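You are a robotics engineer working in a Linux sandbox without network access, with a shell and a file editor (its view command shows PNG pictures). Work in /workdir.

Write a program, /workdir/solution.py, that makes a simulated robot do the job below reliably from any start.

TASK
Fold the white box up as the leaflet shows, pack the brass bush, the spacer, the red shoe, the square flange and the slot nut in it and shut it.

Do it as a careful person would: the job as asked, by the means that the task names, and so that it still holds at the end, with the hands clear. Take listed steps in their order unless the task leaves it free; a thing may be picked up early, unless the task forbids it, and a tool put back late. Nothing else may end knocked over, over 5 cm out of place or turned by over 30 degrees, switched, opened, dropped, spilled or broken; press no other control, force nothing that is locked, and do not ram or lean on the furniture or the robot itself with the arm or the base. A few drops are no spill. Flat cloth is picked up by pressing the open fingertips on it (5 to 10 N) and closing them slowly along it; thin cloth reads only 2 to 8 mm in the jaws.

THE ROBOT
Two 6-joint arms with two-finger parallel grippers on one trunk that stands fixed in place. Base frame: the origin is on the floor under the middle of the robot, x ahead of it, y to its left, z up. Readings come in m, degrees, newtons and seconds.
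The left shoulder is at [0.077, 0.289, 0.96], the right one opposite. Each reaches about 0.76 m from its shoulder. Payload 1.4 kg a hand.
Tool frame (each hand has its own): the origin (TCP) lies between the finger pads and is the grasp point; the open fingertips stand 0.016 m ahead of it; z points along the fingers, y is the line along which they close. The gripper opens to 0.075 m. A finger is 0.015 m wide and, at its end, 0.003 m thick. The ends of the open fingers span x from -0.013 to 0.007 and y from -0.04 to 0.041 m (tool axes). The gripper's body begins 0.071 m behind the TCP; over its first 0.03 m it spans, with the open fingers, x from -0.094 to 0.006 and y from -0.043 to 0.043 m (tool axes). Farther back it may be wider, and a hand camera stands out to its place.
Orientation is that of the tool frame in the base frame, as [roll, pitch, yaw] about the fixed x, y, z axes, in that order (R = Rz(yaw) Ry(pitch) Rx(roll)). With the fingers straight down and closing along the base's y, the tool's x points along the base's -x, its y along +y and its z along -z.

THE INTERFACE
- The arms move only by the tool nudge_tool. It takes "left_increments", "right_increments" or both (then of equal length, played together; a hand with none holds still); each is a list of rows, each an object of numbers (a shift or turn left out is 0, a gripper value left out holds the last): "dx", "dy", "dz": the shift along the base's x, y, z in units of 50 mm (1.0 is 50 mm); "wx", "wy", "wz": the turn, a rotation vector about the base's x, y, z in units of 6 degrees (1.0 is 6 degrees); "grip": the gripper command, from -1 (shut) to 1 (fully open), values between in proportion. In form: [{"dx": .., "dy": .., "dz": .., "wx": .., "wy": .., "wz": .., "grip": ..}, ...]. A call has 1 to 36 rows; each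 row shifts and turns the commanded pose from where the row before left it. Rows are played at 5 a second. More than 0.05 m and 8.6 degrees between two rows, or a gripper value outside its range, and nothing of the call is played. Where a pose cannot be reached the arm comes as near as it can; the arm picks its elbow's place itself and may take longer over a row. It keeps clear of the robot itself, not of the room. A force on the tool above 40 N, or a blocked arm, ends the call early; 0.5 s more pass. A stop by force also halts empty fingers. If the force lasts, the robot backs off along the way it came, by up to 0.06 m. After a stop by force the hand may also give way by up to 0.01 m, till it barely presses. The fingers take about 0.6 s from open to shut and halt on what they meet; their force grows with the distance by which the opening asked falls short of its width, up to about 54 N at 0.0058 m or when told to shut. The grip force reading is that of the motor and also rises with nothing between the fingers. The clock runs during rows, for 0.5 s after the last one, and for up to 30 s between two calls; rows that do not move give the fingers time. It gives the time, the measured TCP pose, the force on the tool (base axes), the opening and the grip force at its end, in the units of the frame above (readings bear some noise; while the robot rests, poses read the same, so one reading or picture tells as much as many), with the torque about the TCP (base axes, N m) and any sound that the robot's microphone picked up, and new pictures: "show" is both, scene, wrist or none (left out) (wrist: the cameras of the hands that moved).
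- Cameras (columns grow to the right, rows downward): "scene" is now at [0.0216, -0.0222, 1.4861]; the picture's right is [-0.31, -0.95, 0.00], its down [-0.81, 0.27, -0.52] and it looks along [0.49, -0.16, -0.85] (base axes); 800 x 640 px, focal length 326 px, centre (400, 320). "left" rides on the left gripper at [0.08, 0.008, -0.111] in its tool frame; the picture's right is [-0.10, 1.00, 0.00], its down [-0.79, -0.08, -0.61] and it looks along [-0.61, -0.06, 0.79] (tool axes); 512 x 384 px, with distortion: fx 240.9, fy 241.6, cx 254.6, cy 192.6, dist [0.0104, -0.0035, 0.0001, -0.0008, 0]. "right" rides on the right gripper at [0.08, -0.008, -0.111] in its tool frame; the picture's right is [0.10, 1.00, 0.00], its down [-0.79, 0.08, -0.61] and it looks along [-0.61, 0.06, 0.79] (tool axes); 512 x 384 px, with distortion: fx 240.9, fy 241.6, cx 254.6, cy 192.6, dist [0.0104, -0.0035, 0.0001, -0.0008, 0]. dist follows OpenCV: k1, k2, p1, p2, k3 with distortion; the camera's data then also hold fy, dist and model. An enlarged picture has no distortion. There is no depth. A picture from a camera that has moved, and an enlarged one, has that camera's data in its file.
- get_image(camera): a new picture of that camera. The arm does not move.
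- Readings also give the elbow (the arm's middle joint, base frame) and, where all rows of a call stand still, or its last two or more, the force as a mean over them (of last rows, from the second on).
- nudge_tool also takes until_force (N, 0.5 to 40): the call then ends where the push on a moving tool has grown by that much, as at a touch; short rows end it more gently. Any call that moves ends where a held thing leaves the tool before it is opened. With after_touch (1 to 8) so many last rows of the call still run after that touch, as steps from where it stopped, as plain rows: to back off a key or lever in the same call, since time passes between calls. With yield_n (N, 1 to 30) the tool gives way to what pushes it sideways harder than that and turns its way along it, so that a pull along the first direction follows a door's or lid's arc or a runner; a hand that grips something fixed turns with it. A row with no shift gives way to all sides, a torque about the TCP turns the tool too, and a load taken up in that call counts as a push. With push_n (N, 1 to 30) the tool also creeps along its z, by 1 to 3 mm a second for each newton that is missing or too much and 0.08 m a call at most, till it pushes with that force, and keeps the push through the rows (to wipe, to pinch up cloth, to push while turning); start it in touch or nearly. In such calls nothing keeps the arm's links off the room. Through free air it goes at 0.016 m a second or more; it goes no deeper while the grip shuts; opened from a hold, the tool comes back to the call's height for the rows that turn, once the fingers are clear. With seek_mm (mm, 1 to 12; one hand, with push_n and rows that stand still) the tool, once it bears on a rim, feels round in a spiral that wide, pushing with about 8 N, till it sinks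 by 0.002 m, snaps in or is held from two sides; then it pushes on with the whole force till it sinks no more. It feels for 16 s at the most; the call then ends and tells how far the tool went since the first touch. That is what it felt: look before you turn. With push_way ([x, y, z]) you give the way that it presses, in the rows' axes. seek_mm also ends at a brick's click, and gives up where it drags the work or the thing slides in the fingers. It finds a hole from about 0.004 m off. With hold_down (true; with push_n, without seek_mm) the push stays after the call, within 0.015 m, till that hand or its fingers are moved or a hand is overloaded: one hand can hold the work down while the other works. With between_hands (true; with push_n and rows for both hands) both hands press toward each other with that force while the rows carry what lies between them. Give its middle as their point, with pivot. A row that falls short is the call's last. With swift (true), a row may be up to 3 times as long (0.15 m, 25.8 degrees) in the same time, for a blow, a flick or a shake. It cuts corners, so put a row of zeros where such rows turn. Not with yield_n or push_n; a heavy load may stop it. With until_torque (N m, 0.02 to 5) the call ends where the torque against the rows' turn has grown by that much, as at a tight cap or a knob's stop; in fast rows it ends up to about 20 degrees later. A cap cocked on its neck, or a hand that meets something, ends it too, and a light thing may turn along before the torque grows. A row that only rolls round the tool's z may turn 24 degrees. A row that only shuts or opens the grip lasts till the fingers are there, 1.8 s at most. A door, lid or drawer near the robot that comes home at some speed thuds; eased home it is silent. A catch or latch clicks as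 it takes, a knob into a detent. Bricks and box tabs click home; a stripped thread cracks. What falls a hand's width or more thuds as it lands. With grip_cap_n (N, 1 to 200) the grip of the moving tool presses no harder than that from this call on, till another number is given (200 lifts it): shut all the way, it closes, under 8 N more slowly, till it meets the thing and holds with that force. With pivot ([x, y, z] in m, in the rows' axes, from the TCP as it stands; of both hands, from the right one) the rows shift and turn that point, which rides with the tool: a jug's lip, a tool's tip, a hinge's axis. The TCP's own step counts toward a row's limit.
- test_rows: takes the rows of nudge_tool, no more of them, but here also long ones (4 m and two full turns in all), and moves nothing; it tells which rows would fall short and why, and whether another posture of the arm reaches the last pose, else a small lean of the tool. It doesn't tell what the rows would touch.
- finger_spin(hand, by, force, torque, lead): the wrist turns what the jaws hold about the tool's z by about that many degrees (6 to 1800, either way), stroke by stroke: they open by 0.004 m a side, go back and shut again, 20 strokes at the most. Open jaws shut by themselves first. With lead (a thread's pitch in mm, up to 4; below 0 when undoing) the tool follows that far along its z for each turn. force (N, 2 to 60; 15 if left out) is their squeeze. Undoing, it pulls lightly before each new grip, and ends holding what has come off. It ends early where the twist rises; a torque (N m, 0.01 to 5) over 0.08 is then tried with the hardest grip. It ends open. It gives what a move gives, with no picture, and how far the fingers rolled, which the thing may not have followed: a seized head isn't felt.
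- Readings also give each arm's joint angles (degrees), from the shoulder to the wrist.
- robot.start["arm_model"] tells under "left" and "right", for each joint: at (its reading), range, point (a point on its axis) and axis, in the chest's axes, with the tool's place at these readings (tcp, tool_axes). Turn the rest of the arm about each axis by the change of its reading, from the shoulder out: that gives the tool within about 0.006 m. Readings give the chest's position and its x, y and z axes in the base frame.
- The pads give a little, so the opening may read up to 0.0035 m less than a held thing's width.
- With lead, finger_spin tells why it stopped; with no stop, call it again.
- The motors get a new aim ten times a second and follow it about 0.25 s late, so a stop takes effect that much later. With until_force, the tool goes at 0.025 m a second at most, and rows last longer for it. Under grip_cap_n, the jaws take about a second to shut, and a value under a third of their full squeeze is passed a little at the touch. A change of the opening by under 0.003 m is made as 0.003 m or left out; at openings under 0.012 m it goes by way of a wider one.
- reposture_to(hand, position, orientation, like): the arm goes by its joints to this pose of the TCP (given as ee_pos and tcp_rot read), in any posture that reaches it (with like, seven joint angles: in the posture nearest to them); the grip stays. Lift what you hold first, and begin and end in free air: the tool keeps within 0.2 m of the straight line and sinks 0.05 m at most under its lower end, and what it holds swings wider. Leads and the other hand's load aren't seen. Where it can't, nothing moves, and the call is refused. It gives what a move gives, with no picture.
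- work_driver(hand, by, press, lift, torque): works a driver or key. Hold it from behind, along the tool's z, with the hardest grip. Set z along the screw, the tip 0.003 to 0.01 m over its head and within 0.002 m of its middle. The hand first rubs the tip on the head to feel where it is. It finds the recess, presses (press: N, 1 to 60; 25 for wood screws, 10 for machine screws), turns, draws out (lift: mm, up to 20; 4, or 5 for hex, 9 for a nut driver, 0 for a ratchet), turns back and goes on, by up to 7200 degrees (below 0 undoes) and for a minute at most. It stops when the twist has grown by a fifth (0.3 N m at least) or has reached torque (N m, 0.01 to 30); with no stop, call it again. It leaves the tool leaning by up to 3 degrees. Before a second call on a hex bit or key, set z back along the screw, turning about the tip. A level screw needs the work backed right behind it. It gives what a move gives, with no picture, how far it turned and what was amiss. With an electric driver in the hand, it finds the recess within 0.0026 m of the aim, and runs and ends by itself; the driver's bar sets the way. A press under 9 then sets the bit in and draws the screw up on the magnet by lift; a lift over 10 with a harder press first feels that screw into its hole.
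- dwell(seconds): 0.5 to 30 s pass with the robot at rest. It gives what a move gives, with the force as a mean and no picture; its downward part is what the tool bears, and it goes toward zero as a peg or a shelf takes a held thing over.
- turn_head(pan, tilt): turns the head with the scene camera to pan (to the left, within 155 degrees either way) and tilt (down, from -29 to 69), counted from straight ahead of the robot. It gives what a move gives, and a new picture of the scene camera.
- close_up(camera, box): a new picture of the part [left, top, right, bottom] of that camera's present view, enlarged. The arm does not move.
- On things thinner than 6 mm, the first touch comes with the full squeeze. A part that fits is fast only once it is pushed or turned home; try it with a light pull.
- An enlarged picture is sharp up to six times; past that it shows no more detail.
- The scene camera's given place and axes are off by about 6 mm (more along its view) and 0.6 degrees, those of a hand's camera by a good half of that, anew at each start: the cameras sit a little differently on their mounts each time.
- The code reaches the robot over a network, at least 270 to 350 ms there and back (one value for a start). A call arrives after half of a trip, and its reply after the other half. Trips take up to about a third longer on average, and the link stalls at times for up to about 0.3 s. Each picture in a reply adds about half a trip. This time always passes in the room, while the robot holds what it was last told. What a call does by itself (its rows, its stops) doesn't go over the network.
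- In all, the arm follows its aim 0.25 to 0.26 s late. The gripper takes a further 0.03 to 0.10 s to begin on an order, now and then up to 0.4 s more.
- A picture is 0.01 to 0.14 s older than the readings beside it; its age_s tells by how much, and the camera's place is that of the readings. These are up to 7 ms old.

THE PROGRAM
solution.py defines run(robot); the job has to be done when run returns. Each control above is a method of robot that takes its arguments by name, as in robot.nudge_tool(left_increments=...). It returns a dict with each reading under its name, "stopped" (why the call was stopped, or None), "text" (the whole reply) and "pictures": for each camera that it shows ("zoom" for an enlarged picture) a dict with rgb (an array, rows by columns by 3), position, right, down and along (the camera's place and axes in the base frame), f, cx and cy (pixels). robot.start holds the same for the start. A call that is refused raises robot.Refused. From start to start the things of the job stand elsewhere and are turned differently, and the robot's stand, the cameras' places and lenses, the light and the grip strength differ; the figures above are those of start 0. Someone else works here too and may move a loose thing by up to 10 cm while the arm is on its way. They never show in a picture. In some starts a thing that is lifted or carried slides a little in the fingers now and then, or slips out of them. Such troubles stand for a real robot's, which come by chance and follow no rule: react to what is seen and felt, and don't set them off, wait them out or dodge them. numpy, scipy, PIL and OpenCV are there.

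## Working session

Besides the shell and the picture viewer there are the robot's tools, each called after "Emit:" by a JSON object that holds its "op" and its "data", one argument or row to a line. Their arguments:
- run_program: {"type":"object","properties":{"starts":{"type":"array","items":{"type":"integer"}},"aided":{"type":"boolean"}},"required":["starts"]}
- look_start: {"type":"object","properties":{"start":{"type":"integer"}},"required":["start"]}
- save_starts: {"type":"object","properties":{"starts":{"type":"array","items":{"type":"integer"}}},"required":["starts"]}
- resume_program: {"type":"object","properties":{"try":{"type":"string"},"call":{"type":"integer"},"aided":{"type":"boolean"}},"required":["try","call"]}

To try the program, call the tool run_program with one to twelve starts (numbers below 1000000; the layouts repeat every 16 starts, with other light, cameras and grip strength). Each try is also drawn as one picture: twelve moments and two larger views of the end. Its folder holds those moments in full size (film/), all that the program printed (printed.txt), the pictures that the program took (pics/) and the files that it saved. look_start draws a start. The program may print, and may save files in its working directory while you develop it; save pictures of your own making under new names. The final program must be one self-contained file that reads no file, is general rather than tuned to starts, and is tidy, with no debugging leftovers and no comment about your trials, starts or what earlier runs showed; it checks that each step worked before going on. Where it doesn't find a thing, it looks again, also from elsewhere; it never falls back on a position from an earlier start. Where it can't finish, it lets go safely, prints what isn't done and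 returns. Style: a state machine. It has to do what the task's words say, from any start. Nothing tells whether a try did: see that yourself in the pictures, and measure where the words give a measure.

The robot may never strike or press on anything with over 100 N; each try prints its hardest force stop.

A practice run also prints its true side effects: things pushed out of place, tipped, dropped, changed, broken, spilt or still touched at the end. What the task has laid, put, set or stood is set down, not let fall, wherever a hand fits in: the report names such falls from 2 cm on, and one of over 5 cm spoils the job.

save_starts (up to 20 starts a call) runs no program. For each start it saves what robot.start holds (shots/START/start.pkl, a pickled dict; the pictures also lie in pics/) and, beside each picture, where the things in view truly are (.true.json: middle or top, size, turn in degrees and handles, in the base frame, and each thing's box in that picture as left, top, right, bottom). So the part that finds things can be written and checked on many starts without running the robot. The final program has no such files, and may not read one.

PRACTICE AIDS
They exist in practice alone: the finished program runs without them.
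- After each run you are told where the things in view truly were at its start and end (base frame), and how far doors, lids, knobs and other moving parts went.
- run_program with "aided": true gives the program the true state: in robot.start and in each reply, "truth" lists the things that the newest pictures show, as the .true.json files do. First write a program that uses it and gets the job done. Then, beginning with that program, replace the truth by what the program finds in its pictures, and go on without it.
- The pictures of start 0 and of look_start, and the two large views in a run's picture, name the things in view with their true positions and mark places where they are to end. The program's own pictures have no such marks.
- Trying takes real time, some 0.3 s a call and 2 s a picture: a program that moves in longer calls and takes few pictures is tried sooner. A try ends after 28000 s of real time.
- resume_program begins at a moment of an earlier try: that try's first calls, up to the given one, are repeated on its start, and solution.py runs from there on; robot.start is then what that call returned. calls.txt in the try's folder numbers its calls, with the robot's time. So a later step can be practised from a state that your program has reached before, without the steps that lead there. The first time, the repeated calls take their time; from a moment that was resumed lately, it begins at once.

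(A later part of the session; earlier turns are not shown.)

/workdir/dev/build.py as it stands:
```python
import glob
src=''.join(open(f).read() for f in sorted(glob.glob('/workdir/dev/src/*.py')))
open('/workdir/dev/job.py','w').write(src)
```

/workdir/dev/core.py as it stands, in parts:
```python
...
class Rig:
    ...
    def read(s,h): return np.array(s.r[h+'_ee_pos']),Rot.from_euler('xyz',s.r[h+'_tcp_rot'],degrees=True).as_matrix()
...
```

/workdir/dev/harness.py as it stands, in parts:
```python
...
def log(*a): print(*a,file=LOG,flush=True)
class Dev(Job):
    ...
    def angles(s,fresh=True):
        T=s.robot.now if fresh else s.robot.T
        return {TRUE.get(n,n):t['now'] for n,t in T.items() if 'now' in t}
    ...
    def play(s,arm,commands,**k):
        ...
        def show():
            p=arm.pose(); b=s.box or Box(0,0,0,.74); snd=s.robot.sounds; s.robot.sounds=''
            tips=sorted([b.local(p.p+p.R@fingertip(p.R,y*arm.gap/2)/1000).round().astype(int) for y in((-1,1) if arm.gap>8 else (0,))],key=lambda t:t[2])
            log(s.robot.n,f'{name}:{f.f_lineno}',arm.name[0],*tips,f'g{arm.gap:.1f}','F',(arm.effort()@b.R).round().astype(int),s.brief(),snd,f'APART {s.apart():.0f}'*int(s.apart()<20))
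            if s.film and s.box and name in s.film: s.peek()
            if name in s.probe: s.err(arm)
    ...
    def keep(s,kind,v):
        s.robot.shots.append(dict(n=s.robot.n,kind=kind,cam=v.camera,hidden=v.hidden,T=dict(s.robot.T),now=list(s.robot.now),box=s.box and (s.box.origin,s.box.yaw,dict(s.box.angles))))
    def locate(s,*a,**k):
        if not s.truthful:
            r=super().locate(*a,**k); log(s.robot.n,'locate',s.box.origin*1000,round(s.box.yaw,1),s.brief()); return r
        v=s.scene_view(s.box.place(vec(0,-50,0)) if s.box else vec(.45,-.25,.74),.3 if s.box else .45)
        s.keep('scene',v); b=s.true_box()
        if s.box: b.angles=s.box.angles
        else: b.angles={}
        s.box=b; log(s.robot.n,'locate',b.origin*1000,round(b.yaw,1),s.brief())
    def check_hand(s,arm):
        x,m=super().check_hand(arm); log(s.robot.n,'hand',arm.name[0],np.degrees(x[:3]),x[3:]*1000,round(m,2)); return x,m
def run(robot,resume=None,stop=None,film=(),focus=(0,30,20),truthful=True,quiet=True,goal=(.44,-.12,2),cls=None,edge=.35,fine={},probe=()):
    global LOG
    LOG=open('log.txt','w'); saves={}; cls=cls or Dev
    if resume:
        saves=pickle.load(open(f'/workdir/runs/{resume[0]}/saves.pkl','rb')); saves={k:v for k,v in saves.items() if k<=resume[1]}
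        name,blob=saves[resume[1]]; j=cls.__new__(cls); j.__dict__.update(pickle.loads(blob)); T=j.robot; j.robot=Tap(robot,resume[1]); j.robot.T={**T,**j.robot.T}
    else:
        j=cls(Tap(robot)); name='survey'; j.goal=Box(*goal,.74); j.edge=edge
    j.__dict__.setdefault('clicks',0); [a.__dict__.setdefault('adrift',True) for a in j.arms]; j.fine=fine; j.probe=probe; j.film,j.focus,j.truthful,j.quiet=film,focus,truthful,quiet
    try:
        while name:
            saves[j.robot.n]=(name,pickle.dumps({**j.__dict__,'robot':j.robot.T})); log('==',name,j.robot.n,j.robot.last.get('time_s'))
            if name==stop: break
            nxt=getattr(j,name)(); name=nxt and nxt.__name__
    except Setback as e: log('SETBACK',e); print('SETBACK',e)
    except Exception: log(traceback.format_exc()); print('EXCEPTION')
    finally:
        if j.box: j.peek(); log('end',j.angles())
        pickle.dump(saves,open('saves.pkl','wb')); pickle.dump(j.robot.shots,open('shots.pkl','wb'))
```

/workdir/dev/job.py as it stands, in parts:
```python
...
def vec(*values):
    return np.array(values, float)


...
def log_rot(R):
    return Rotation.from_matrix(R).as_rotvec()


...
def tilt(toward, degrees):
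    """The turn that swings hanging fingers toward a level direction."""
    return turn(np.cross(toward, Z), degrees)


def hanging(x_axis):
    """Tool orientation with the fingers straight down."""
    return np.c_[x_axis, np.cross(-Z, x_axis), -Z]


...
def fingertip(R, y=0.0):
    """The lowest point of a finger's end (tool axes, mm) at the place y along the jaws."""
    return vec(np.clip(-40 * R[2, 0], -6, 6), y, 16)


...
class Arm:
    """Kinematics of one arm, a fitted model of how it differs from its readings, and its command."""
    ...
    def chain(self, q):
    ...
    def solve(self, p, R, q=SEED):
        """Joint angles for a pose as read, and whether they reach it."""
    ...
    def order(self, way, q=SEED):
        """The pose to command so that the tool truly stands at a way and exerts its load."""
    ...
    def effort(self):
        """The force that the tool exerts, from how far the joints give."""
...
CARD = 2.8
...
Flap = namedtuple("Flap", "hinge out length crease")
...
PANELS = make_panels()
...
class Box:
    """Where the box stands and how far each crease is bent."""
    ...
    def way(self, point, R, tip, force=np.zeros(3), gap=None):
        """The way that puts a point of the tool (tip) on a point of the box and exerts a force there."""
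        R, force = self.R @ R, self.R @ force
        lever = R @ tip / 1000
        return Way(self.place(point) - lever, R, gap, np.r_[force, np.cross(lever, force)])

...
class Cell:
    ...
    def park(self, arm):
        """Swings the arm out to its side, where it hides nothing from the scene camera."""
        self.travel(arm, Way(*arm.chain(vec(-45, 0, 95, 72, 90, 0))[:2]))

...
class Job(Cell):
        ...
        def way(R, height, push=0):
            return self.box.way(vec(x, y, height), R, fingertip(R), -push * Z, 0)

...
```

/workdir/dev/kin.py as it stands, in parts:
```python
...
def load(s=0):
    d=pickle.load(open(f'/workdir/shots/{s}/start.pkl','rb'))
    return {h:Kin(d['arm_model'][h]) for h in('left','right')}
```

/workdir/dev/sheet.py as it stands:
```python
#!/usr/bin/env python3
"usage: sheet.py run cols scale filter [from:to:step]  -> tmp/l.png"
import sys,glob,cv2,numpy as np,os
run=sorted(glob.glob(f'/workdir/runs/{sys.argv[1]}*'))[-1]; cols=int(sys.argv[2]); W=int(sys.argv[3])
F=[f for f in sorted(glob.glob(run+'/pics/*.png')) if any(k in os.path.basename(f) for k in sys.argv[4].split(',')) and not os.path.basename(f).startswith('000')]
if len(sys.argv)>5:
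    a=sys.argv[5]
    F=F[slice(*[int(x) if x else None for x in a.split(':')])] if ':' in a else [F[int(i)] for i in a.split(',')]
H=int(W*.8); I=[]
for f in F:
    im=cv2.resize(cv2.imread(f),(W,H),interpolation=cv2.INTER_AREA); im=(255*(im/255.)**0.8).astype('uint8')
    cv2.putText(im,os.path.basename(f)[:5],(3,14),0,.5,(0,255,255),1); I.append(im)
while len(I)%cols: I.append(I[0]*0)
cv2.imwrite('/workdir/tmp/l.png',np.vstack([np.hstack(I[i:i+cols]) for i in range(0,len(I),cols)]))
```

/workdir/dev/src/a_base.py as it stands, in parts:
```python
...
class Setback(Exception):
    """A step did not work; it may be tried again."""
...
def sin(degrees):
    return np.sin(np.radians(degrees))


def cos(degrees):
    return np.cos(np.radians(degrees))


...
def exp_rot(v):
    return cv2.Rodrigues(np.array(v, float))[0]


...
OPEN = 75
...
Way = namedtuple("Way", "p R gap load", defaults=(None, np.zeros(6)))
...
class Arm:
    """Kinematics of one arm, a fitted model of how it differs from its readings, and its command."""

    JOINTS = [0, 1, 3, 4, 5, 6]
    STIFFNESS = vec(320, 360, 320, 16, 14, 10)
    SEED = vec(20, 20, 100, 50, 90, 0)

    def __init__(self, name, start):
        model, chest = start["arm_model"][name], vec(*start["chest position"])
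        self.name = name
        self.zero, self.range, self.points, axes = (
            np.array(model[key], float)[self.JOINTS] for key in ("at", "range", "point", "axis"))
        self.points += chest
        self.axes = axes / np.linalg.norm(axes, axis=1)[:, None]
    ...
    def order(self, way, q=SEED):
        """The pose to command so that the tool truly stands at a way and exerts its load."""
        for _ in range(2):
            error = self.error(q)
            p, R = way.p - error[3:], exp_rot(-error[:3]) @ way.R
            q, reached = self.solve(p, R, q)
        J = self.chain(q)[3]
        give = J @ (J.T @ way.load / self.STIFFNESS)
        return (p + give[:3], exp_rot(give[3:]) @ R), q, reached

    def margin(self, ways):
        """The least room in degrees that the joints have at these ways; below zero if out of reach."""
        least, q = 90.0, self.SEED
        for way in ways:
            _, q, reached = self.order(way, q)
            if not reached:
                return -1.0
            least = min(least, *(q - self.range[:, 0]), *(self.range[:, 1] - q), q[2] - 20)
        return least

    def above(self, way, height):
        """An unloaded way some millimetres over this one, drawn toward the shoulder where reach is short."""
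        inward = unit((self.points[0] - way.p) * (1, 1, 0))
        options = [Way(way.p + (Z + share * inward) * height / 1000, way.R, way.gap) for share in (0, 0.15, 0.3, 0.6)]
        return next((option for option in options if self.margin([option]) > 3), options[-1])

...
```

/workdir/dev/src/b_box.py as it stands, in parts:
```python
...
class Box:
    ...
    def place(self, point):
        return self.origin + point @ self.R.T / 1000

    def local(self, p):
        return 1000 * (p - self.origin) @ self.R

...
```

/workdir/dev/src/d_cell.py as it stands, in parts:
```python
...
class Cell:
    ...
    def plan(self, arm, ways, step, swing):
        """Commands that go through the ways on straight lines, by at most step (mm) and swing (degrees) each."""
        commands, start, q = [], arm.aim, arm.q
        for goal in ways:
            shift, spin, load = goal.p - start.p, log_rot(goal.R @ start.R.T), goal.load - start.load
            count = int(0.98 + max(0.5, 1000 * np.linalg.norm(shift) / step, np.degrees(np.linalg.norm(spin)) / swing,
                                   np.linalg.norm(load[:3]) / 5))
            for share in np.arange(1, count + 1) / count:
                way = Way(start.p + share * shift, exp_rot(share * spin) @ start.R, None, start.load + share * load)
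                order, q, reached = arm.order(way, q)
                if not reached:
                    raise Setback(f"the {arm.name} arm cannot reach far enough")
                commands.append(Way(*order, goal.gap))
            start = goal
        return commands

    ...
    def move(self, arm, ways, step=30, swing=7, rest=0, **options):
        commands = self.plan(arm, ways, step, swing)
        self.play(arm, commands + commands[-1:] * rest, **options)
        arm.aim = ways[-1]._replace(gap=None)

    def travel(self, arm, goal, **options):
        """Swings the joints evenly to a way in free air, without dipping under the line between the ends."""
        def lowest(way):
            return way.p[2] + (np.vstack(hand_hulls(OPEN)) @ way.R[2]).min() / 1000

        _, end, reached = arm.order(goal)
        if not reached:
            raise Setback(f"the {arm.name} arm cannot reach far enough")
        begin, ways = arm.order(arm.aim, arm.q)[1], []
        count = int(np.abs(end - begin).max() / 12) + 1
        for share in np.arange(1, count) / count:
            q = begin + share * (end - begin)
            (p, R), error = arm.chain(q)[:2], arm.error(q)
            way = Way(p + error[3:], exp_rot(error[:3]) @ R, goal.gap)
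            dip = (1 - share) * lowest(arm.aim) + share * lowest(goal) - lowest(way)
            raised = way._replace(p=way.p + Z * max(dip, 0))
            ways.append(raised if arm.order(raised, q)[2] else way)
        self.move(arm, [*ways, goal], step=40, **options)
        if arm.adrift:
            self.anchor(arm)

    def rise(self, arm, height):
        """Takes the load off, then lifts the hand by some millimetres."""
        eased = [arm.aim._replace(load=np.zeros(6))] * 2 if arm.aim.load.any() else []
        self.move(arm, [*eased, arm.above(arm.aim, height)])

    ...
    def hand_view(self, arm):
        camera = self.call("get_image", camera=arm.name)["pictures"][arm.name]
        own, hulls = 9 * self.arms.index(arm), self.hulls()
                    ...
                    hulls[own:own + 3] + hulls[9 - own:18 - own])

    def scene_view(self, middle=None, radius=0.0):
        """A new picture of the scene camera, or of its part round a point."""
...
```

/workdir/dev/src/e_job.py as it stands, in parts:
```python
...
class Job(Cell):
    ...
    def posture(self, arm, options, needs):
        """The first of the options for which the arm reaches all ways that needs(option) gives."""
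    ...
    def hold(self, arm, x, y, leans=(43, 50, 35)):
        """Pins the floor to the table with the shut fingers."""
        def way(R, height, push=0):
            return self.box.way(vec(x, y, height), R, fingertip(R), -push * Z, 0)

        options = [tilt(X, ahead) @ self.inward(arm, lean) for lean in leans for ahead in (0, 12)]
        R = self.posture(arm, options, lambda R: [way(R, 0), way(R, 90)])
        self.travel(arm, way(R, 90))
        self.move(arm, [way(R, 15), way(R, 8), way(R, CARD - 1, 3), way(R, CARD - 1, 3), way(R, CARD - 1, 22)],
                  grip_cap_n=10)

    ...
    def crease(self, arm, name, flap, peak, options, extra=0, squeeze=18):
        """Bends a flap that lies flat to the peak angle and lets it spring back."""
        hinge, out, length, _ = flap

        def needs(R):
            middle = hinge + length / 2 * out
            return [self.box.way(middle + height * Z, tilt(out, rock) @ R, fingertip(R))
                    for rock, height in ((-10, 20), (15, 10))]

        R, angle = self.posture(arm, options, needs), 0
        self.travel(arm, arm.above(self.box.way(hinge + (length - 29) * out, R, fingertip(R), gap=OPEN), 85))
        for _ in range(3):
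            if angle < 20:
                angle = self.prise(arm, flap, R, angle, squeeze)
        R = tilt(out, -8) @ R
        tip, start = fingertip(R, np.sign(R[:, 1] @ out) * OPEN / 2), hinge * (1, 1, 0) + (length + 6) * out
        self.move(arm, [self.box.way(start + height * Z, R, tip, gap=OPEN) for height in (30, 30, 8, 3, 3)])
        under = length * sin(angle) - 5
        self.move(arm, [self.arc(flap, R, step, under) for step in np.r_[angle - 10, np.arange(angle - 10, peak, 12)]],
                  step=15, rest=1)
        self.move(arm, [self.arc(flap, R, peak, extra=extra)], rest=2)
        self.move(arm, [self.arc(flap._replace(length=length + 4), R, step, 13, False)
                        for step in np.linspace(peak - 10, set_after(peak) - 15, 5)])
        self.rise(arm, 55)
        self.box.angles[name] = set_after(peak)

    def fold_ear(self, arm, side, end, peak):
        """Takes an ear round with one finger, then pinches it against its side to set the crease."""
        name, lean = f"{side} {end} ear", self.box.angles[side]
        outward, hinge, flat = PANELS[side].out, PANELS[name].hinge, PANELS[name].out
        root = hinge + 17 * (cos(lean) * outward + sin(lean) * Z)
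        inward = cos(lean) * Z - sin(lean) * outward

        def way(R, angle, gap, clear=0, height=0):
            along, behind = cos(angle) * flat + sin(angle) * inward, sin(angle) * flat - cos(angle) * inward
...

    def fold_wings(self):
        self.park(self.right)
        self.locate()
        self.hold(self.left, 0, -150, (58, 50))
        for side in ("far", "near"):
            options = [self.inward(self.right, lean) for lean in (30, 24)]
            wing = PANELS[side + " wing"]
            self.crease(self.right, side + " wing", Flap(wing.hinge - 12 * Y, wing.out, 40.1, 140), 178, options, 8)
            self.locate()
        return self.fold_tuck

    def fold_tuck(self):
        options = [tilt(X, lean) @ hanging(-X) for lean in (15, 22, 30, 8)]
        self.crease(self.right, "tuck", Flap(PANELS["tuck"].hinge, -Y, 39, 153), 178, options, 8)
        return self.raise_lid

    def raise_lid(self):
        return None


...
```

Emit:
{"op": "resume_program", "data": {
  "try": "057_start12",
  "call": 161,
  "aided": true
}}

```text
start 12: the program ran to its end; ended at 514 s after 68 calls; force stops 0; side effects: sample box is still touched; sample box lid is still touched; picture: runs/060_start12/film.png
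truly, at the start (base frame, m): white box middle [0.477, -0.137, 0.741], turned 165.0 degrees; brass bush middle [0.665, 0.299, 0.75], turned 50.0 degrees; white box inside top [0.476, -0.139, 0.743], turned 165.0 degrees; spacer middle [0.622, 0.19, 0.748], turned -124.0 degrees; red shoe middle [0.548, 0.212, 0.749], turned 56.0 degrees; square flange middle [0.462, 0.211, 0.748], turned -67.0 degrees; slot nut middle [0.403, 0.3, 0.75], turned 87.0 degrees; white box right side middle [0.369, -0.108, 0.741], turned to -0.0 degrees (shut 90.0, open 0.0); white box right front ear middle [0.397, -0.004, 0.741], turned to -0.0 degrees (shut 90.0, open 0.0); white box right back ear middle [0.342, -0.21, 0.741], turned to 0.0 degrees (shut 90.0, open 0.0); white box front wall middle [0.504, -0.034, 0.741], turned to -0.0 degrees (shut 90.0, open 0.0); white box back wall middle [0.449, -0.24, 0.741], turned to -0.0 degrees (shut 90.0, open 0.0); white box wall top middle [0.512, -0.007, 0.741], turned to -0.0 degrees (shut 90.0, open 0.0); white box inner wall middle [0.519, 0.019, 0.741], turned to -0.0 degrees (shut 90.0, open 0.0); white box right lid wing middle [0.325, -0.314, 0.741], turned to 0.0 degrees (shut 90.0, open 0.0); black collet nut middle [0.439, 0.459, 0.752], turned 0.0 degrees
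truly, at the end (base frame, m): white box middle [0.424, -0.113, 0.741], turned 174.0 degrees; brass bush middle [0.665, 0.299, 0.75], turned 50.0 degrees; white box inside top [0.424, -0.114, 0.743], turned 174.0 degrees; spacer middle [0.622, 0.19, 0.748], turned -124.0 degrees; red shoe middle [0.548, 0.212, 0.749], turned 56.0 degrees; square flange middle [0.462, 0.211, 0.748], turned -67.0 degrees; slot nut middle [0.403, 0.3, 0.75], turned 87.0 degrees; white box back wall middle [0.413, -0.218, 0.741], turned to -0.0 degrees (shut 90.0, open 0.0); white box left back ear middle [0.475, -0.199, 0.766], turned to 84.9 degrees (shut 90.0, open 0.0); white box lid middle [0.403, -0.319, 0.741], turned to 0.0 degrees (shut 90.0, open 0.0); white box right back ear middle [0.357, -0.187, 0.766], turned to 85.6 degrees (shut 90.0, open 0.0); white box lid flap middle [0.396, -0.392, 0.761], turned to 99.2 degrees (shut 90.0, open 0.0); white box left lid wing middle [0.482, -0.33, 0.76], turned to 98.8 degrees (shut 90.0, open 0.0); white box right lid wing middle [0.308, -0.313, 0.755], turned to 45.2 degrees (shut 90.0, open 0.0); white box left side middle [0.511, -0.121, 0.766], turned to 89.0 degrees (shut 90.0, open 0.0); white box right side middle [0.338, -0.104, 0.766], turned to 89.0 degrees (shut 90.0, open 0.0)
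truly, parts that move: white box right side turns from 90 (shut) to 0 (open) degrees: -0 at the start, -0 to 89 on the way, 89 at the end; white box right front ear turns from 90 (shut) to 0 (open) degrees: -0 at the start, -0 to 89.6 on the way, 89.6 at the end; white box right back ear turns from 90 (shut) to 0 (open) degrees: 0 at the start, 0 to 85.7 on the way, 85.6 at the end; white box front wall turns from 90 (shut) to 0 (open) degrees: -0 at the start, -0 to 89.4 on the way, 89.4 at the end; white box back wall turns from 90 (shut) to 0 (open) degrees: -0 at the start, -0.1 to -0 on the way, -0 at the end; white box wall top turns from 90 (shut) to 0 (open) degrees: -0 at the start, -0 to 85.4 on the way, 85.4 at the end; white box inner wall turns from 90 (shut) to 0 (open) degrees: -0 at the start, -0 to 94 on the way, 93.8 at the end; white box right lid wing turns from 90 (shut) to 0 (open) degrees: 0 at the start, 0 to 82.9 on the way, 45.2 at the end
```

```bash
cd /workdir && cat runs/060_start12/log.txt; python dev/sheet.py 060_start12 4 400 zoom
```

```text
== fold_wings 161 368.7
163 locate [ 422. -112.  740.] -6.2  
165 anchor left [1.6 2.2 0.3 0.3 0.3 0.7] [0.3 1.3 0.6 0.3 0.3 0.6] 1.1
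166 hold:638 l [   5 -140  -16] g0.0 F [ -2  -1 -18]    
168 prise:698 r [ 133 -229   -4] [  58 -229   -2] g74.4 F [  4  -1 -20]    
169 prise:700 r [ 124 -229   -4] [  58 -230   -2] g65.6 F [  3  -1 -20]    
170 prise:704 r [  57 -231   -2] [ 121 -230    5] g64.4 F [  2   0 -19]  fW=13  
171 prise:705 r [  53 -227   -4] [  96 -228   16] g48.0 F [ -2  -2 -15]  fW=15  
172 prise:707 r [  56 -226   13] [ 122 -226   48] g74.4 F [-2 -1  4]    
173 prise:698 r [ 131 -229   -4] [  56 -230   -2] g74.4 F [  4  -1 -19]    
174 prise:700 r [ 122 -229   -4] [  56 -230   -2] g66.4 F [  3  -1 -19]  fW=16  
175 prise:704 r [  57 -230   -2] [ 119 -229    5] g62.0 F [  2  -1 -18]  fW=30  
176 prise:705 r [  59 -230   -3] [ 101 -230   19] g47.2 F [-10  -4  -3]  fW=60  
177 prise:707 r [  55 -227   13] [ 121 -227   49] g75.2 F [-1  0  2]  fW=28  
178 crease:743 r [ 128 -227    5] [  54 -227   16] g75.2 F [ 0  0 -2]    
180 crease:745 r [  53 -229    4] [ -21 -229   14] g75.2 F [-2 -1 -2] box[-1  0  1] -2 fW=172  
182 crease:747 r [  52 -229    2] [ -22 -229   12] g74.8 F [ -3  -1 -12] box[-1  0  1] -2   
184 crease:748 r [  89 -227   32] [  14 -227   42] g75.2 F [ 0 -1  2] box[-1  0  1] -2 fW=99  
187 locate [ 421. -112.  740.] -7.6  
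189 prise:698 r [ -67 -229   -3] [-142 -228   -3] g74.8 F [ -4  -3 -10]    
190 prise:700 r [-126 -228   -3] [ -67 -229   -2] g59.2 F [-4 -4 -9]    
191 prise:704 r [ -62 -229   -1] [-120 -229    6] g58.4 F [ -2  -2 -15]  nW=13  
192 prise:705 r [ -62 -229   -1] [-108 -229   23] g51.2 F [  4  -2 -13]  nW=43  
193 prise:707 r [ -59 -228   12] [-125 -228   48] g75.2 F [ 3 -1  7]  nW=17  
194 prise:698 r [ -66 -228   -3] [-141 -228   -2] g74.8 F [ -3  -3 -12]    
195 prise:700 r [-125 -228   -3] [ -67 -228   -2] g58.0 F [ -4  -4 -10]    
196 prise:704 r [ -66 -229   -1] [-118 -229    6] g52.4 F [ -1  -2 -14]  nW=30  APART 20
197 prise:705 r [ -74 -229    0] [-107 -230   20] g38.4 F [10 -5 -2]  nW=53  
198 prise:707 r [ -57 -228   12] [-123 -227   47] g74.4 F [ 3 -1  7]  nW=24  
199 crease:743 r [-130 -227    4] [ -56 -227   14] g74.4 F [ 2  2 -6]    
201 crease:745 r [ -72 -229    4] [   2 -228   10] g74.8 F [ 4 -1  2] box[ 3 -1  1] 2 nW=83  
203 crease:747 r [ -72 -232   -2] [   3 -231    4] g74.8 F [ 4 -2  1] box[ 3 -1  1] 2   
205 crease:748 r [ -94 -227   31] [ -20 -227   41] g74.4 F [0 0 3] box[ 3 -1  1] 2 nW=46  APART 20
208 locate [ 424. -113.  740.] -5.7  
== fold_tuck 208 469.7
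210 prise:698 r [  -6 -333   -3] [  -6 -258   -2] g74.4 F [ -1  -4 -15]    
211 prise:700 r [  -6 -323   -4] [  -6 -258   -2] g65.6 F [ -1  -4 -16]    
212 prise:704 r [  -6 -258   -1] [  -6 -322    6] g64.8 F [ -1  -3 -15]  tuck=14  
213 prise:705 r [  -6 -260    0] [  -5 -309   26] g55.6 F [ -1   2 -16]  tuck=49  
214 prise:707 r [  -2 -258   12] [  -2 -324   49] g75.2 F [0 2 3]  tuck=20  
215 prise:698 r [  -6 -330   -4] [  -6 -255   -2] g75.2 F [ -1  -5 -16]    
216 prise:700 r [  -6 -321   -3] [  -6 -258   -2] g62.8 F [  0  -4 -17]  tuck=22  
217 prise:704 r [  -6 -261   -1] [  -6 -317    6] g57.2 F [  0  -2 -16]  tuck=36  
218 prise:705 r [  -5 -271    2] [  -5 -305   22] g39.6 F [-3 10 -6]  tuck=67  
219 prise:707 r [  -2 -256   13] [  -1 -322   48] g74.8 F [0 1 2]  tuck=32  
220 crease:743 r [  -1 -328    4] [  -1 -254   14] g74.8 F [ 0  0 -1]    
222 crease:745 r [  -4 -254    4] [  -4 -180   15] g75.2 F [ 0  2 -6]  tuck=172  APART 15
224 crease:747 r [  -5 -254    3] [  -5 -180   13] g74.8 F [  1   3 -16]    APART 14
226 crease:748 r [   0 -290   32] [   0 -216   42] g74.8 F [ 0  0 -1]  tuck=100  
== raise_lid 228 513.5
end {'back': -0.0, 'far back ear': 84.9, 'lid': 0.0, 'near back ear': 85.6, 'tuck': 99.2, 'far wing': 98.8, 'near wing': 45.2, 'far': 89.0, 'near': 89.0, 'inner': 93.8, 'top': 85.4}
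```

```bash
cd /workdir && cat > tmp/m.py <<'E'
import sys,pickle; sys.path.insert(0,'/workdir/dev')
from harness import *
st=pickle.load(open('shots/12/start.pkl','rb'))
L,Rr=Arm('left',st),Arm('right',st)
print(Rr.axes.round(2),Rr.points*1000,Rr.tcp*1000)
def inward(arm,lean):
    own=Y if arm is L else -Y
    return tilt(-own,lean)@hanging(own)
for pose in [(0.421,-0.113,-6.5),(0.41,-0.06,2),(0.45,-0.06,2)]:
    b=Box(*pose,.74); print(pose)
    for side in('far','near'):
        P=PANELS[side+' wing']; m=P.hinge-12*Y
        for lean in(0,15,30):
          for rock in (-8,28):
            R=tilt(P.out,rock)@inward(Rr,lean)
            w=b.way(m+20*Z,R,fingertip(R)); _,q,ok=Rr.order(w); J=Rr.chain(q)[3]
            C=J[:3]@np.diag(1/Rr.STIFFNESS)@J[:3].T*1000
            print(' ',side,lean,rock,ok,q.round(),'sv',np.linalg.svd(J*vec(1,1,1,.2,.2,.2)[:,None])[1][-1].round(3),(b.R.T@C@b.R).round(1)[[0,0,0,2],[0,1,2,2]])
E
python tmp/m.py
```

```text
[[ 0.   0.   1. ]
 [-0.6  0.8  0. ]
 [-0.6  0.8  0. ]
 [-0.6  0.8  0. ]
 [-0.8 -0.6 -0. ]
 [ 0.   0.  -1. ]] [[  60.  -300.   919.1]
 [  76.3 -288.5  960. ]
 [ 160.8 -229.1 1203. ]
 [ 367.   -84.2 1192.5]
 [ 399.7  -61.3 1118.7]
 [ 367.4  -83.7 1083.2]] [323.6 -82.8 952.1]
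(0.421, -0.113, -6.5)
  far 0 -8 True [ -1.  52.  76.  59.  89. -84.] sv 0.062 [ 4.2  0.1 -0.1  0.8]
  far 0 28 True [  1.  30. 127.  -5.  93. -83.] sv 0.083 [3.5 0.5 2.  1.5]
  far 15 -8 True [ -6.  51.  76.  60.  75. -90.] sv 0.062 [ 4.4  0.  -0.1  0.6]
  far 15 28 True [ -6.  28. 129.  -4.  75. -90.] sv 0.081 [ 3.7 -0.   2.2  1.5]
  far 30 -8 True [-13.  53.  74.  64.  61. -97.] sv 0.058 [ 4.2 -0.1 -0.2  0.8]
  far 30 28 True [-15.  30. 125.   1.  56. -99.] sv 0.071 [ 3.6 -0.5  1.9  1.5]
  near 0 -8 True [  4.  12. 146.  15.  91. -79.] sv 0.094 [4.3 0.5 0.8 0.4]
  near 0 28 True [  1.  41. 106.  61.  87. -84.] sv 0.089 [ 3.6 -0.  -1.3  1.1]
  near 15 -8 True [ -6.   9. 146.  16.  75. -90.] sv 0.087 [4.6 0.  0.9 0.3]
  near 15 28 True [ -6.  40. 105.  62.  75. -90.] sv 0.087 [ 3.7  0.  -1.4  1.1]
  near 30 -8 True [ -18.   13.  143.   23.   59. -104.] sv 0.075 [ 4.3 -0.5  0.7  0.4]
  near 30 28 True [-15.  42. 104.  66.  64. -98.] sv 0.083 [ 3.5  0.  -1.4  1.2]
(0.41, -0.06, 2)
  far 0 -8 True [  7.  57.  67.  64.  89. -85.] sv 0.055 [ 4.2  0.1 -0.1  0.8]
  far 0 28 True [  9.  33. 121.  -2.  93. -84.] sv 0.082 [3.5 0.5 2.  1.6]
  far 15 -8 True [  2.  56.  67.  65.  75. -90.] sv 0.054 [ 4.3  0.  -0.1  0.7]
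  far 15 28 True [  2.  31. 123.  -2.  75. -90.] sv 0.08 [3.7 0.  2.2 1.6]
  far 30 -8 True [ -4.  58.  65.  68.  61. -97.] sv 0.05 [ 4.1 -0.1 -0.2  0.9]
  far 30 28 True [ -6.  33. 120.   3.  57. -98.] sv 0.071 [ 3.6 -0.5  2.   1.5]
  near 0 -8 True [ 12.  15. 141.  16.  91. -80.] sv 0.092 [4.3 0.5 0.8 0.5]
  near 0 28 True [  9.  44.  99.  64.  87. -84.] sv 0.084 [ 3.5 -0.  -1.3  1.2]
  near 15 -8 True [  2.  13. 142.  17.  75. -90.] sv 0.087 [4.6 0.  0.9 0.4]
  near 15 28 True [  2.  44.  99.  66.  75. -90.] sv 0.083 [ 3.6  0.  -1.4  1.1]
  near 30 -8 True [  -9.   16.  139.   23.   59. -102.] sv 0.076 [ 4.3 -0.4  0.7  0.5]
  near 30 28 True [ -5.  45.  98.  68.  64. -97.] sv 0.079 [ 3.5  0.  -1.4  1.2]
(0.45, -0.06, 2)
  far 0 -8 True [  7.  70.  41.  76.  89. -85.] sv 0.031 [ 4.1  0.1 -0.1  0.9]
  far 0 28 True [  8.  39. 110.   3.  93. -84.] sv 0.079 [3.5 0.4 2.1 1.7]
  far 15 -8 True [  2.  69.  42.  77.  75. -90.] sv 0.031 [ 4.2  0.  -0.1  0.8]
  far 15 28 True [  2.  37. 112.   3.  75. -90.] sv 0.078 [ 3.7 -0.   2.2  1.7]
  far 30 -8 True [ -3.  72.  37.  82.  61. -96.] sv 0.025 [ 4.  -0.1 -0.2  1. ]
  far 30 28 True [ -5.  39. 109.   8.  57. -97.] sv 0.069 [ 3.5 -0.4  2.   1.7]
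  near 0 -8 True [ 10.  22. 131.  19.  91. -82.] sv 0.089 [4.3 0.4 0.9 0.6]
  near 0 28 True [  8.  51.  85.  71.  87. -85.] sv 0.074 [ 3.5 -0.1 -1.3  1.2]
  near 15 -8 True [  2.  20. 132.  21.  75. -90.] sv 0.086 [4.6 0.  1.  0.4]
  near 15 28 True [  2.  51.  85.  72.  75. -90.] sv 0.073 [ 3.6  0.  -1.4  1.2]
  near 30 -8 True [  -8.   23.  129.   26.   59. -101.] sv 0.076 [ 4.3 -0.4  0.8  0.5]
  near 30 28 True [ -5.  53.  83.  75.  63. -97.] sv 0.07 [ 3.4  0.1 -1.3  1.3]
```

```bash
cd /workdir && python - <<'E'
p='dev/src/e_job.py'; s=open(p).read()
old=s[s.index("    def fold_wings(self):"):s.index("    def fold_tuck(")]
new='''    def fold_wings(self):
        if not self.left.aim.load.any():
            self.park(self.right)
        self.locate()
        name = next((name for name in ("far wing", "near wing") if self.box.angles.get(name, 0) < 90), None)
        if name is None:
            return self.fold_tuck
        if not self.left.aim.load.any():
            self.hold(self.left, 0, -150, (58, 50))
        options = [self.inward(self.right, lean) for lean in (30, 24)]
        self.crease(self.right, name, Flap(PANELS[name].hinge - 12 * Y, PANELS[name].out, 40.1, 140), 178, options, 8)
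        return self.fold_wings

'''
s=s.replace(old,new)
s=s.replace("R, angle = self.posture(arm, options, needs), 0","R, angle = self.posture(arm, options, needs), self.box.angles.get(name, 0)")
open(p,'w').write(s)
p='dev/harness.py'; s=open(p).read()
s=s.replace("""        if s.box: b.angles=s.box.angles
        else: b.angles={}
""","""        b.angles={**(s.box.angles if s.box else {}),**s.angles()}
""")
s=s.replace("saves[j.robot.n]=(name,pickle.dumps({**j.__dict__,'robot':j.robot.T})); log('==',name,j.robot.n,j.robot.last.get('time_s'))","saves[j.robot.n]=(name,pickle.dumps({**j.__dict__,'robot':j.robot.T})); log('==',name,j.robot.n,j.robot.last.get('time_s')); count+=1\n            if count>most: break")
s=s.replace("fine={},probe=()):","fine={},probe=(),most=999,state=None):").replace("saves={}; cls=cls or Dev","saves={}; cls=cls or Dev; count=0")
s=s.replace("j.__dict__.setdefault('clicks',0);","name=state or name; j.__dict__.setdefault('clicks',0);")
open(p,'w').write(s)
E
cat > solution.py <<'E'
import sys; sys.path.insert(0,'/workdir/dev')
import harness
def run(robot): harness.run(robot,resume=('060_start12',208),state='fold_wings',focus=(-80,-220,30),fine={'crease':1},most=1,probe=())
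E
python - <<'E'
import pickle,sys
sys.path.insert(0,'/workdir/dev'); import harness,numpy as np
np.set_printoptions(precision=4)
s=pickle.loads(pickle.load(open('/workdir/runs/060_start12/saves.pkl','rb'))[208][1])
for a in s['arms']: print(a.errors[6:12]*[0,.001,.001,.008,.008,.008], a.errors[:6]*.03)
E
```

```text
[0.     0.0008 0.0002 0.0046 0.0058 0.0001] [ 0.0091 -0.0177  0.0075 -0.0347  0.0258  0.0076]
[ 0.      0.0008  0.0006  0.0096  0.0035 -0.0001] [ 0.0018 -0.0143  0.0157  0.0018 -0.0043  0.0157]
```

Emit:
{"op": "resume_program", "data": {
  "try": "060_start12",
  "call": 208,
  "aided": true
}}

```text
start 12: the program ran to its end; ended at 511 s after 37 calls; force stops 0; side effects: sample box is still touched; sample box lid is still touched; picture: runs/061_start12/film.png
truly, at the start (base frame, m): white box middle [0.477, -0.137, 0.741], turned 165.0 degrees; brass bush middle [0.665, 0.299, 0.75], turned 50.0 degrees; white box inside top [0.476, -0.139, 0.743], turned 165.0 degrees; spacer middle [0.622, 0.19, 0.748], turned -124.0 degrees; red shoe middle [0.548, 0.212, 0.749], turned 56.0 degrees; square flange middle [0.462, 0.211, 0.748], turned -67.0 degrees; slot nut middle [0.403, 0.3, 0.75], turned 87.0 degrees; white box right side middle [0.369, -0.108, 0.741], turned to -0.0 degrees (shut 90.0, open 0.0); white box right front ear middle [0.397, -0.004, 0.741], turned to -0.0 degrees (shut 90.0, open 0.0); white box right back ear middle [0.342, -0.21, 0.741], turned to 0.0 degrees (shut 90.0, open 0.0); white box front wall middle [0.504, -0.034, 0.741], turned to -0.0 degrees (shut 90.0, open 0.0); white box back wall middle [0.449, -0.24, 0.741], turned to -0.0 degrees (shut 90.0, open 0.0); white box wall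 top middle [0.512, -0.007, 0.741], turned to -0.0 degrees (shut 90.0, open 0.0); white box inner wall middle [0.519, 0.019, 0.741], turned to -0.0 degrees (shut 90.0, open 0.0); white box right lid wing middle [0.325, -0.314, 0.741], turned to 0.0 degrees (shut 90.0, open 0.0); black collet nut middle [0.439, 0.459, 0.752], turned 0.0 degrees
truly, at the end (base frame, m): white box middle [0.427, -0.114, 0.741], turned 177.0 degrees; brass bush middle [0.665, 0.299, 0.75], turned 50.0 degrees; white box inside top [0.427, -0.116, 0.743], turned 177.0 degrees; spacer middle [0.622, 0.19, 0.748], turned -124.0 degrees; red shoe middle [0.548, 0.212, 0.749], turned 56.0 degrees; square flange middle [0.462, 0.211, 0.748], turned -67.0 degrees; slot nut middle [0.403, 0.3, 0.75], turned 87.0 degrees; white box back wall middle [0.421, -0.22, 0.741], turned to -0.0 degrees (shut 90.0, open 0.0); white box lid middle [0.416, -0.321, 0.741], turned to 0.0 degrees (shut 90.0, open 0.0); white box left back ear middle [0.482, -0.198, 0.766], turned to 84.9 degrees (shut 90.0, open 0.0); white box right back ear middle [0.363, -0.191, 0.766], turned to 85.6 degrees (shut 90.0, open 0.0); white box right lid wing middle [0.321, -0.319, 0.755], turned to 47.0 degrees (shut 90.0, open 0.0); white box left lid wing middle [0.495, -0.329, 0.76], turned to 98.8 degrees (shut 90.0, open 0.0); white box lid flap middle [0.41, -0.418, 0.742], turned to 0.2 degrees (shut 90.0, open 0.0); white box left side middle [0.514, -0.119, 0.766], turned to 89.0 degrees (shut 90.0, open 0.0); white box right side middle [0.34, -0.11, 0.766], turned to 89.0 degrees (shut 90.0, open 0.0)
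truly, parts that move: white box right side turns from 90 (shut) to 0 (open) degrees: -0 at the start, -0 to 89 on the way, 89 at the end; white box right front ear turns from 90 (shut) to 0 (open) degrees: -0 at the start, -0 to 89.6 on the way, 89.6 at the end; white box right back ear turns from 90 (shut) to 0 (open) degrees: 0 at the start, 0 to 85.7 on the way, 85.6 at the end; white box front wall turns from 90 (shut) to 0 (open) degrees: -0 at the start, -0 to 89.4 on the way, 89.4 at the end; white box back wall turns from 90 (shut) to 0 (open) degrees: -0 at the start, -0.1 to -0 on the way, -0 at the end; white box wall top turns from 90 (shut) to 0 (open) degrees: -0 at the start, -0 to 85.4 on the way, 85.4 at the end; white box inner wall turns from 90 (shut) to 0 (open) degrees: -0 at the start, -0 to 94 on the way, 93.8 at the end; white box right lid wing turns from 90 (shut) to 0 (open) degrees: 0 at the start, 0 to 85.2 on the way, 47 at the end
```

```bash
cd /workdir && cat runs/061_start12/log.txt
```

```text
== fold_wings 208 470.1
209 locate [ 424. -113.  740.] -5.7  
211 crease:743 r [-130 -227   58] [ -56 -227   63] g74.4 F [0 0 1]    
212 crease:743 r [-131 -227   29] [ -58 -227   39] g74.4 F [-1 -1  9]    
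213 crease:743 r [-131 -227   28] [ -58 -227   39] g74.4 F [-1 -1  9]    
214 crease:743 r [-130 -227    7] [ -57 -227   17] g74.4 F [-1 -1  6]    
215 crease:743 r [-131 -227    3] [ -57 -227   13] g74.4 F [0 0 4]    
216 crease:743 r [-131 -227    3] [ -57 -227   13] g74.4 F [0 0 4]    
217 crease:745 r [-110 -229    1] [ -37 -228   16] g74.4 F [0 0 2]    APART 17
218 crease:745 r [ -98 -229    1] [ -25 -228   17] g74.8 F [ 5  1 -6]  nW=54  APART 11
219 crease:745 r [ -98 -229    1] [ -25 -228   17] g74.8 F [ 4  1 -6]    APART 11
220 crease:745 r [ -89 -229    7] [ -16 -227   24] g74.8 F [2 0 1]  nW=68  APART 10
221 crease:745 r [ -86 -229   12] [ -13 -227   28] g74.8 F [2 0 0]  nW=74  APART 12
222 crease:745 r [ -85 -228   15] [ -11 -226   30] g74.8 F [2 0 3]  nW=78 lid=2  APART 10
223 crease:745 r [ -83 -228   16] [ -10 -226   29] g74.8 F [ 2 -1  7]  nW=80  APART 11
224 crease:745 r [ -76 -228   28] [  -2 -227   40] g74.8 F [ 3 -1 10] box[ 1 -1  1] 2 nW=82 lid=9  APART 11
225 crease:745 r [ -72 -229   27] [   2 -228   39] g75.2 F [5 0 5] box[ 2 -2  1] 2 nW=83  APART 12
226 crease:745 r [ -70 -230   24] [   4 -229   35] g75.2 F [5 0 7] box[ 3 -2  1] 2 nW=84 lid=6  APART 12
227 crease:745 r [ -69 -232   21] [   6 -231   31] g75.2 F [5 1 7] box[ 3 -1  1] 3 nW=85 lid=4  APART 14
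228 crease:745 r [ -68 -233   16] [   7 -232   25] g75.2 F [5 1 9] box[ 3 -1  1] 3 lid=0  APART 15
229 crease:745 r [ -69 -232   13] [   6 -231   20] g75.2 F [6 1 0] box[ 3 -1  1] 3   APART 15
230 crease:745 r [ -69 -231    7] [   5 -230   14] g74.8 F [ 5  1 -2] box[ 3 -1  1] 3 nW=84  APART 14
231 crease:745 r [ -69 -231    7] [   5 -231   14] g74.8 F [ 5  1 -2] box[ 3 -1  1] 3   APART 14
232 crease:747 r [ -70 -231    3] [   5 -230   10] g74.8 F [ 4  1 -2] box[ 3 -1  1] 3 nW=83  APART 14
233 crease:747 r [ -71 -231   -2] [   4 -231    4] g74.8 F [3 0 2] box[ 3 -1  1] 3 nW=80  APART 14
234 crease:747 r [ -71 -231   -2] [   4 -231    4] g74.8 F [3 0 2] box[ 3 -1  1] 3   APART 14
235 crease:747 r [ -71 -231   -2] [   4 -231    4] g74.8 F [3 0 2] box[ 3 -1  1] 3   APART 14
236 crease:748 r [ -69 -232   -1] [   5 -231    6] g74.8 F [2 0 8] box[ 3 -1  1] 3 nW=82  APART 15
237 crease:748 r [ -69 -231    1] [   6 -230    7] g74.8 F [ 1 -1 13] box[ 3 -1  1] 3 nW=83  APART 14
238 crease:748 r [ -69 -230    4] [   6 -230   10] g74.8 F [ 2  0 10] box[ 3 -1  1] 3 nW=84 lid=2  APART 14
239 crease:748 r [ -68 -229    7] [   6 -229   13] g74.8 F [2 0 9] box[ 3 -1  1] 3 lid=4  APART 14
240 crease:748 r [ -70 -229   18] [   5 -229   25] g74.8 F [2 0 8] box[ 3 -1  1] 3 nW=85 lid=3  APART 13
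241 crease:748 r [ -74 -229   27] [   0 -229   35] g74.8 F [1 0 5] box[ 3 -1  1] 3 nW=80 lid=1  APART 13
242 crease:748 r [ -84 -228   32] [ -10 -228   40] g74.8 F [1 0 6] box[ 3 -1  1] 3 nW=66 lid=0  APART 11
243 crease:748 r [ -92 -228   31] [ -19 -228   41] g74.4 F [0 0 4] box[ 3 -1  1] 3 nW=47  APART 11
== fold_wings 244 510.2
end {'back': -0.0, 'lid': 0.0, 'far back ear': 84.9, 'near back ear': 85.6, 'near wing': 47.0, 'far wing': 98.8, 'tuck': 0.2, 'far': 89.0, 'near': 89.0, 'inner': 93.8, 'top': 85.4}
```

```bash
cd /workdir && cat > tmp/m.py <<'E'
import sys,pickle; sys.path.insert(0,'/workdir/dev')
from harness import *
np.set_printoptions(precision=2)
for run,n in(('060_start12',208),('060_start12',228),('051_start12',125),('040_start12',102),('055_start12',144)):
    s=pickle.loads(pickle.load(open(f'/workdir/runs/{run}/saves.pkl','rb'))[n][1])
    for a in s['arms']:
        if not a.aim.load.any(): continue
        J=a.chain(a.q)[3]; lag=np.r_[a.command[0]-a.read[0],log_rot(a.command[1]@a.read[1].T)]
        tau=a.STIFFNESS*np.linalg.solve(J,lag); p=a.pose(); tip=s['box'].local(p.p+p.R@fingertip(p.R)/1000)
        print(a.name,'tau',tau,'tip',tip,'F',a.effort(),'flex z per joint',1000*J[2]*tau*vec(.0008,.0008,.0006,.007,.005,.005))
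E
python tmp/m.py
```

```text
left tau [-0.01  6.71 13.75  2.32  0.3  -0.16] tip [   6.19 -140.29  -15.76] F [ -3.3    2.28 -14.69] flex z per joint [ 0.   -3.33 -2.99 -2.05 -0.09 -0.  ]
left tau [ 0.04  4.73 17.82  2.15  0.32 -0.17] tip [   6.17 -140.59  -15.91] F [ -3.16   1.73 -15.34] flex z per joint [-0.   -2.35 -3.87 -1.9  -0.09 -0.  ]
right tau [-0.76  7.18  4.51  0.84  2.12 -0.18] tip [ -8.58 -65.84  -6.15] F [ -0.08  -3.21 -22.25] flex z per joint [-0.   -1.94 -0.5  -0.18 -0.78 -0.  ]
right tau [-0.75  7.15  4.51  0.84  2.12 -0.18] tip [ -8.21 -64.91  -6.24] F [ -0.11  -3.25 -22.22] flex z per joint [-0.   -1.93 -0.5  -0.18 -0.78 -0.  ]
left tau [ 0.38  8.84  0.66 -0.07  0.32  0.04] tip [-0.28 77.86 -1.69] F [  0.23   0.17 -14.34] flex z per joint [-0.   -3.37 -0.09 -0.   -0.02  0.  ]
```

```bash
cd /workdir && python - <<'E'
p='dev/src/a_base.py'; s=open(p).read()
s=s.replace("""    SEED = vec""","""    FLEX = vec(1, 1, 1, 12, 12, 12) / 1000
    SEED = vec""")
old=s[s.index("        J = self.chain(q)[3]\n        give"):s.index("    def above(")]
new='''        J = self.chain(q)[3]
        wind = J.T @ way.load * (1 / self.STIFFNESS + self.FLEX)
        give = J @ wind
        room = min(*(q - self.range[:, 0] + np.degrees(wind).clip(None, 0)), q[2] - 20,
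                   *(self.range[:, 1] - q - np.degrees(wind).clip(0, None)))
        return (p + give[:3], exp_rot(give[3:]) @ R), q, max(room, 0) if reached else -1.0

    def margin(self, ways):
        """The least room in degrees that the joints have at these ways; below zero if out of reach."""
        least, q = 90.0, self.SEED
        for way in ways:
            _, q, room = self.order(way, q)
            least = min(least, room)
            if least < 0:
                break
        return least

'''
s=s.replace(old,new)
s=s.replace('''"""The pose to command so that the tool truly stands at a way and exerts its load."""''','''"""The pose to command so that the tool truly stands at a way and exerts its load, the joints, their room."""''')
open(p,'w').write(s)
p='dev/src/d_cell.py'; s=open(p).read()
s=s.replace("""                order, q, reached = arm.order(way, q)
                if not reached:""","""                order, q, room = arm.order(way, q)
                if room < 0:""")
s=s.replace("""        _, end, reached = arm.order(goal)
        if not reached:""","""        _, end, room = arm.order(goal)
        if room < 0:""").replace("if arm.order(raised, q)[2] else way","if arm.order(raised, q)[2] > 0 else way")
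open(p,'w').write(s)

p='dev/src/e_job.py'; s=open(p).read()
s=s.replace("way(R, CARD - 1, 3), way(R, CARD - 1, 22)]","way(R, CARD - 1, 3), way(R, CARD - 1, 18)]")
s=s.replace("    def fold_ear(self",'''    def curl(self, arm, flap, R, angle, peak, squeeze=16):
        """Bends a flap farther with one hand, by one stroke.

        One finger stands on the card behind the crease and the other is drawn against the flap. The hand
        rocks on the standing finger, which lifts the flap by its edge. A flap that is steep enough slides
        on the finger, and the closing jaws take it over.
        """
        hinge, out, length, crease = flap
        outer, behind = np.sign(R[:, 1] @ out), min(OPEN - 9 - length * cos(angle), length + 10)

        def way(rock, gap, push=18, height=CARD - 0.5, jaws=None):
            rocked = tilt(out, rock) @ R
            foot = hinge * (1, 1, 0) - behind * out + height * Z
            return self.box.way(foot, rocked, fingertip(rocked, -outer * gap / 2), -push * Z, jaws)

        def slope(rock):
            return np.degrees(np.arcsin(min(sin(angle) + behind * sin(rock) / length, 1)))

        most = min(40, np.degrees(np.arcsin(min((length - 14) / behind, 1))))
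        most = next((rock for rock in np.arange(most, 14, -3) if arm.margin([way(rock, 60), way(rock, 30)]) > 2), 14)
        rock = max((rock for rock in np.arange(0, most) if length * sin(angle - rock) - behind * sin(rock) > 12),
                   default=0) if angle > 55 else -2
        self.move(arm, [way(rock, OPEN, 0, 45, OPEN), way(rock, OPEN, 0, 14), way(rock, OPEN, 0, 7), way(rock, OPEN, 3),
                        way(rock, OPEN, 3), way(rock, OPEN)])
        gap = OPEN
        if angle <= 55:
            self.move(arm, [way(rock, OPEN - 9, jaws=OPEN - 25)], rest=2, grip_cap_n=18)
            gap = arm.gap
            if not OPEN - 22 < gap < OPEN - 2:
                raise Setback("the finger missed the flap's edge")
        least = max(behind - length + 12, 14)
        for _ in range(14):
            rock, before = min(rock + 7, most), gap
            close = 9 if slope(rock) > 50 else 3
            self.move(arm, [way(rock, gap - close, jaws=max(gap - close - 4, least - 3))] * 2, grip_cap_n=squeeze)
            gap = arm.gap
            if rock == most and (before - gap < 2 or gap < least + 1):
                break
        if behind > length + 4:
            radius = length - 12
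            point = hinge + radius * (cos(peak) * out + sin(peak) * Z) + CARD / 2 * Z
            pressing = self.box.way(point, R, fingertip(R, outer * gap / 2), -14 * Z)
            self.move(arm, [pressing], rest=2, swing=5, grip_cap_n=200)
            self.move(arm, [way(most, gap, 10)], swing=5)
        self.move(arm, [way(most, opening, 10, jaws=opening) for opening in np.arange(OPEN, gap, -12)[::-1]]
                  + [way(most, OPEN, 0), way(most, OPEN, 0, 50)], grip_cap_n=200)

    def fold_ear(self''')
old=s[s.index("    def fold_wings(self):"):s.index("    def raise_lid(")]
new='''    def stance(self, arm, flap, options):
        """Takes the hand over a flap, in the posture that lets it rock."""
        def way(R, rock, height):
            return self.box.way(flap.hinge + height * Z, tilt(flap.out, rock) @ R, fingertip(R), gap=OPEN)

        R = self.posture(arm, options, lambda R: [way(R, -2, 0), way(R, 30, 15)])
        self.travel(arm, arm.above(way(R, 0, 0), 75))
        return R

    def fold_wings(self):
        if self.left.aim.load.any():
            self.rise(self.left, 90)
            self.park(self.left)
        self.locate()
        name = next((name for name in ("far wing", "near wing", "tuck") if self.box.angles.get(name, 0) < 94), None)
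        if name is None:
            return self.raise_lid
        hinge, out = PANELS[name].hinge, PANELS[name].out
        if name == "tuck":
            flap, options = Flap(hinge, out, 39, 153), [tilt(X, lean) @ hanging(-X) for lean in (10, 18, 26)]
        else:
            flap, options = Flap(hinge - 5 * Y, out, 40.1, 140), [self.inward(self.right, lean) for lean in (0, 10, -10)]
        R = self.stance(self.right, flap, options)
        self.locate(self.right)
        self.curl(self.right, flap, R, self.box.angles[name], 174)
        self.locate(self.right)
        return self.fold_wings

'''
s=s.replace(old,new)
open(p,'w').write(s)
p='dev/harness.py'; s=open(p).read()
s=s.replace("""    def locate(s,*a,**k):
        if not s.truthful:
            r=super().locate(*a,**k);""","""    def locate(s,arm=None):
        if not s.truthful:
            r=super().locate(arm);""")
s=s.replace("""        v=s.scene_view(s.box.place(vec(0,-50,0)) if s.box else vec(.45,-.25,.74),.3 if s.box else .45)
        s.keep('scene',v)""","""        v=s.hand_view(arm) if arm else s.scene_view(s.box.place(vec(0,-50,0)) if s.box else vec(.45,-.25,.74),.3 if s.box else .45)
        s.keep(arm.name if arm else 'scene',v)""")
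s=s.replace("""            p=arm.pose(); b=s.box""","""            p=arm.pose(); J=arm.chain(arm.q)[3]; lag=np.r_[arm.command[0]-arm.read[0],log_rot(arm.command[1]@arm.read[1].T)]
            fl=J@(arm.FLEX*arm.STIFFNESS*np.linalg.solve(J,lag)); p=Way(p.p-fl[:3],exp_rot(-fl[3:])@p.R); b=s.box""")
open(p,'w').write(s)
E
cat > solution.py <<'E'
import sys; sys.path.insert(0,'/workdir/dev')
import harness
def run(robot): harness.run(robot,resume=('057_start12',161),focus=(0,-220,30),most=12)
E
```

```text
(no output)
```

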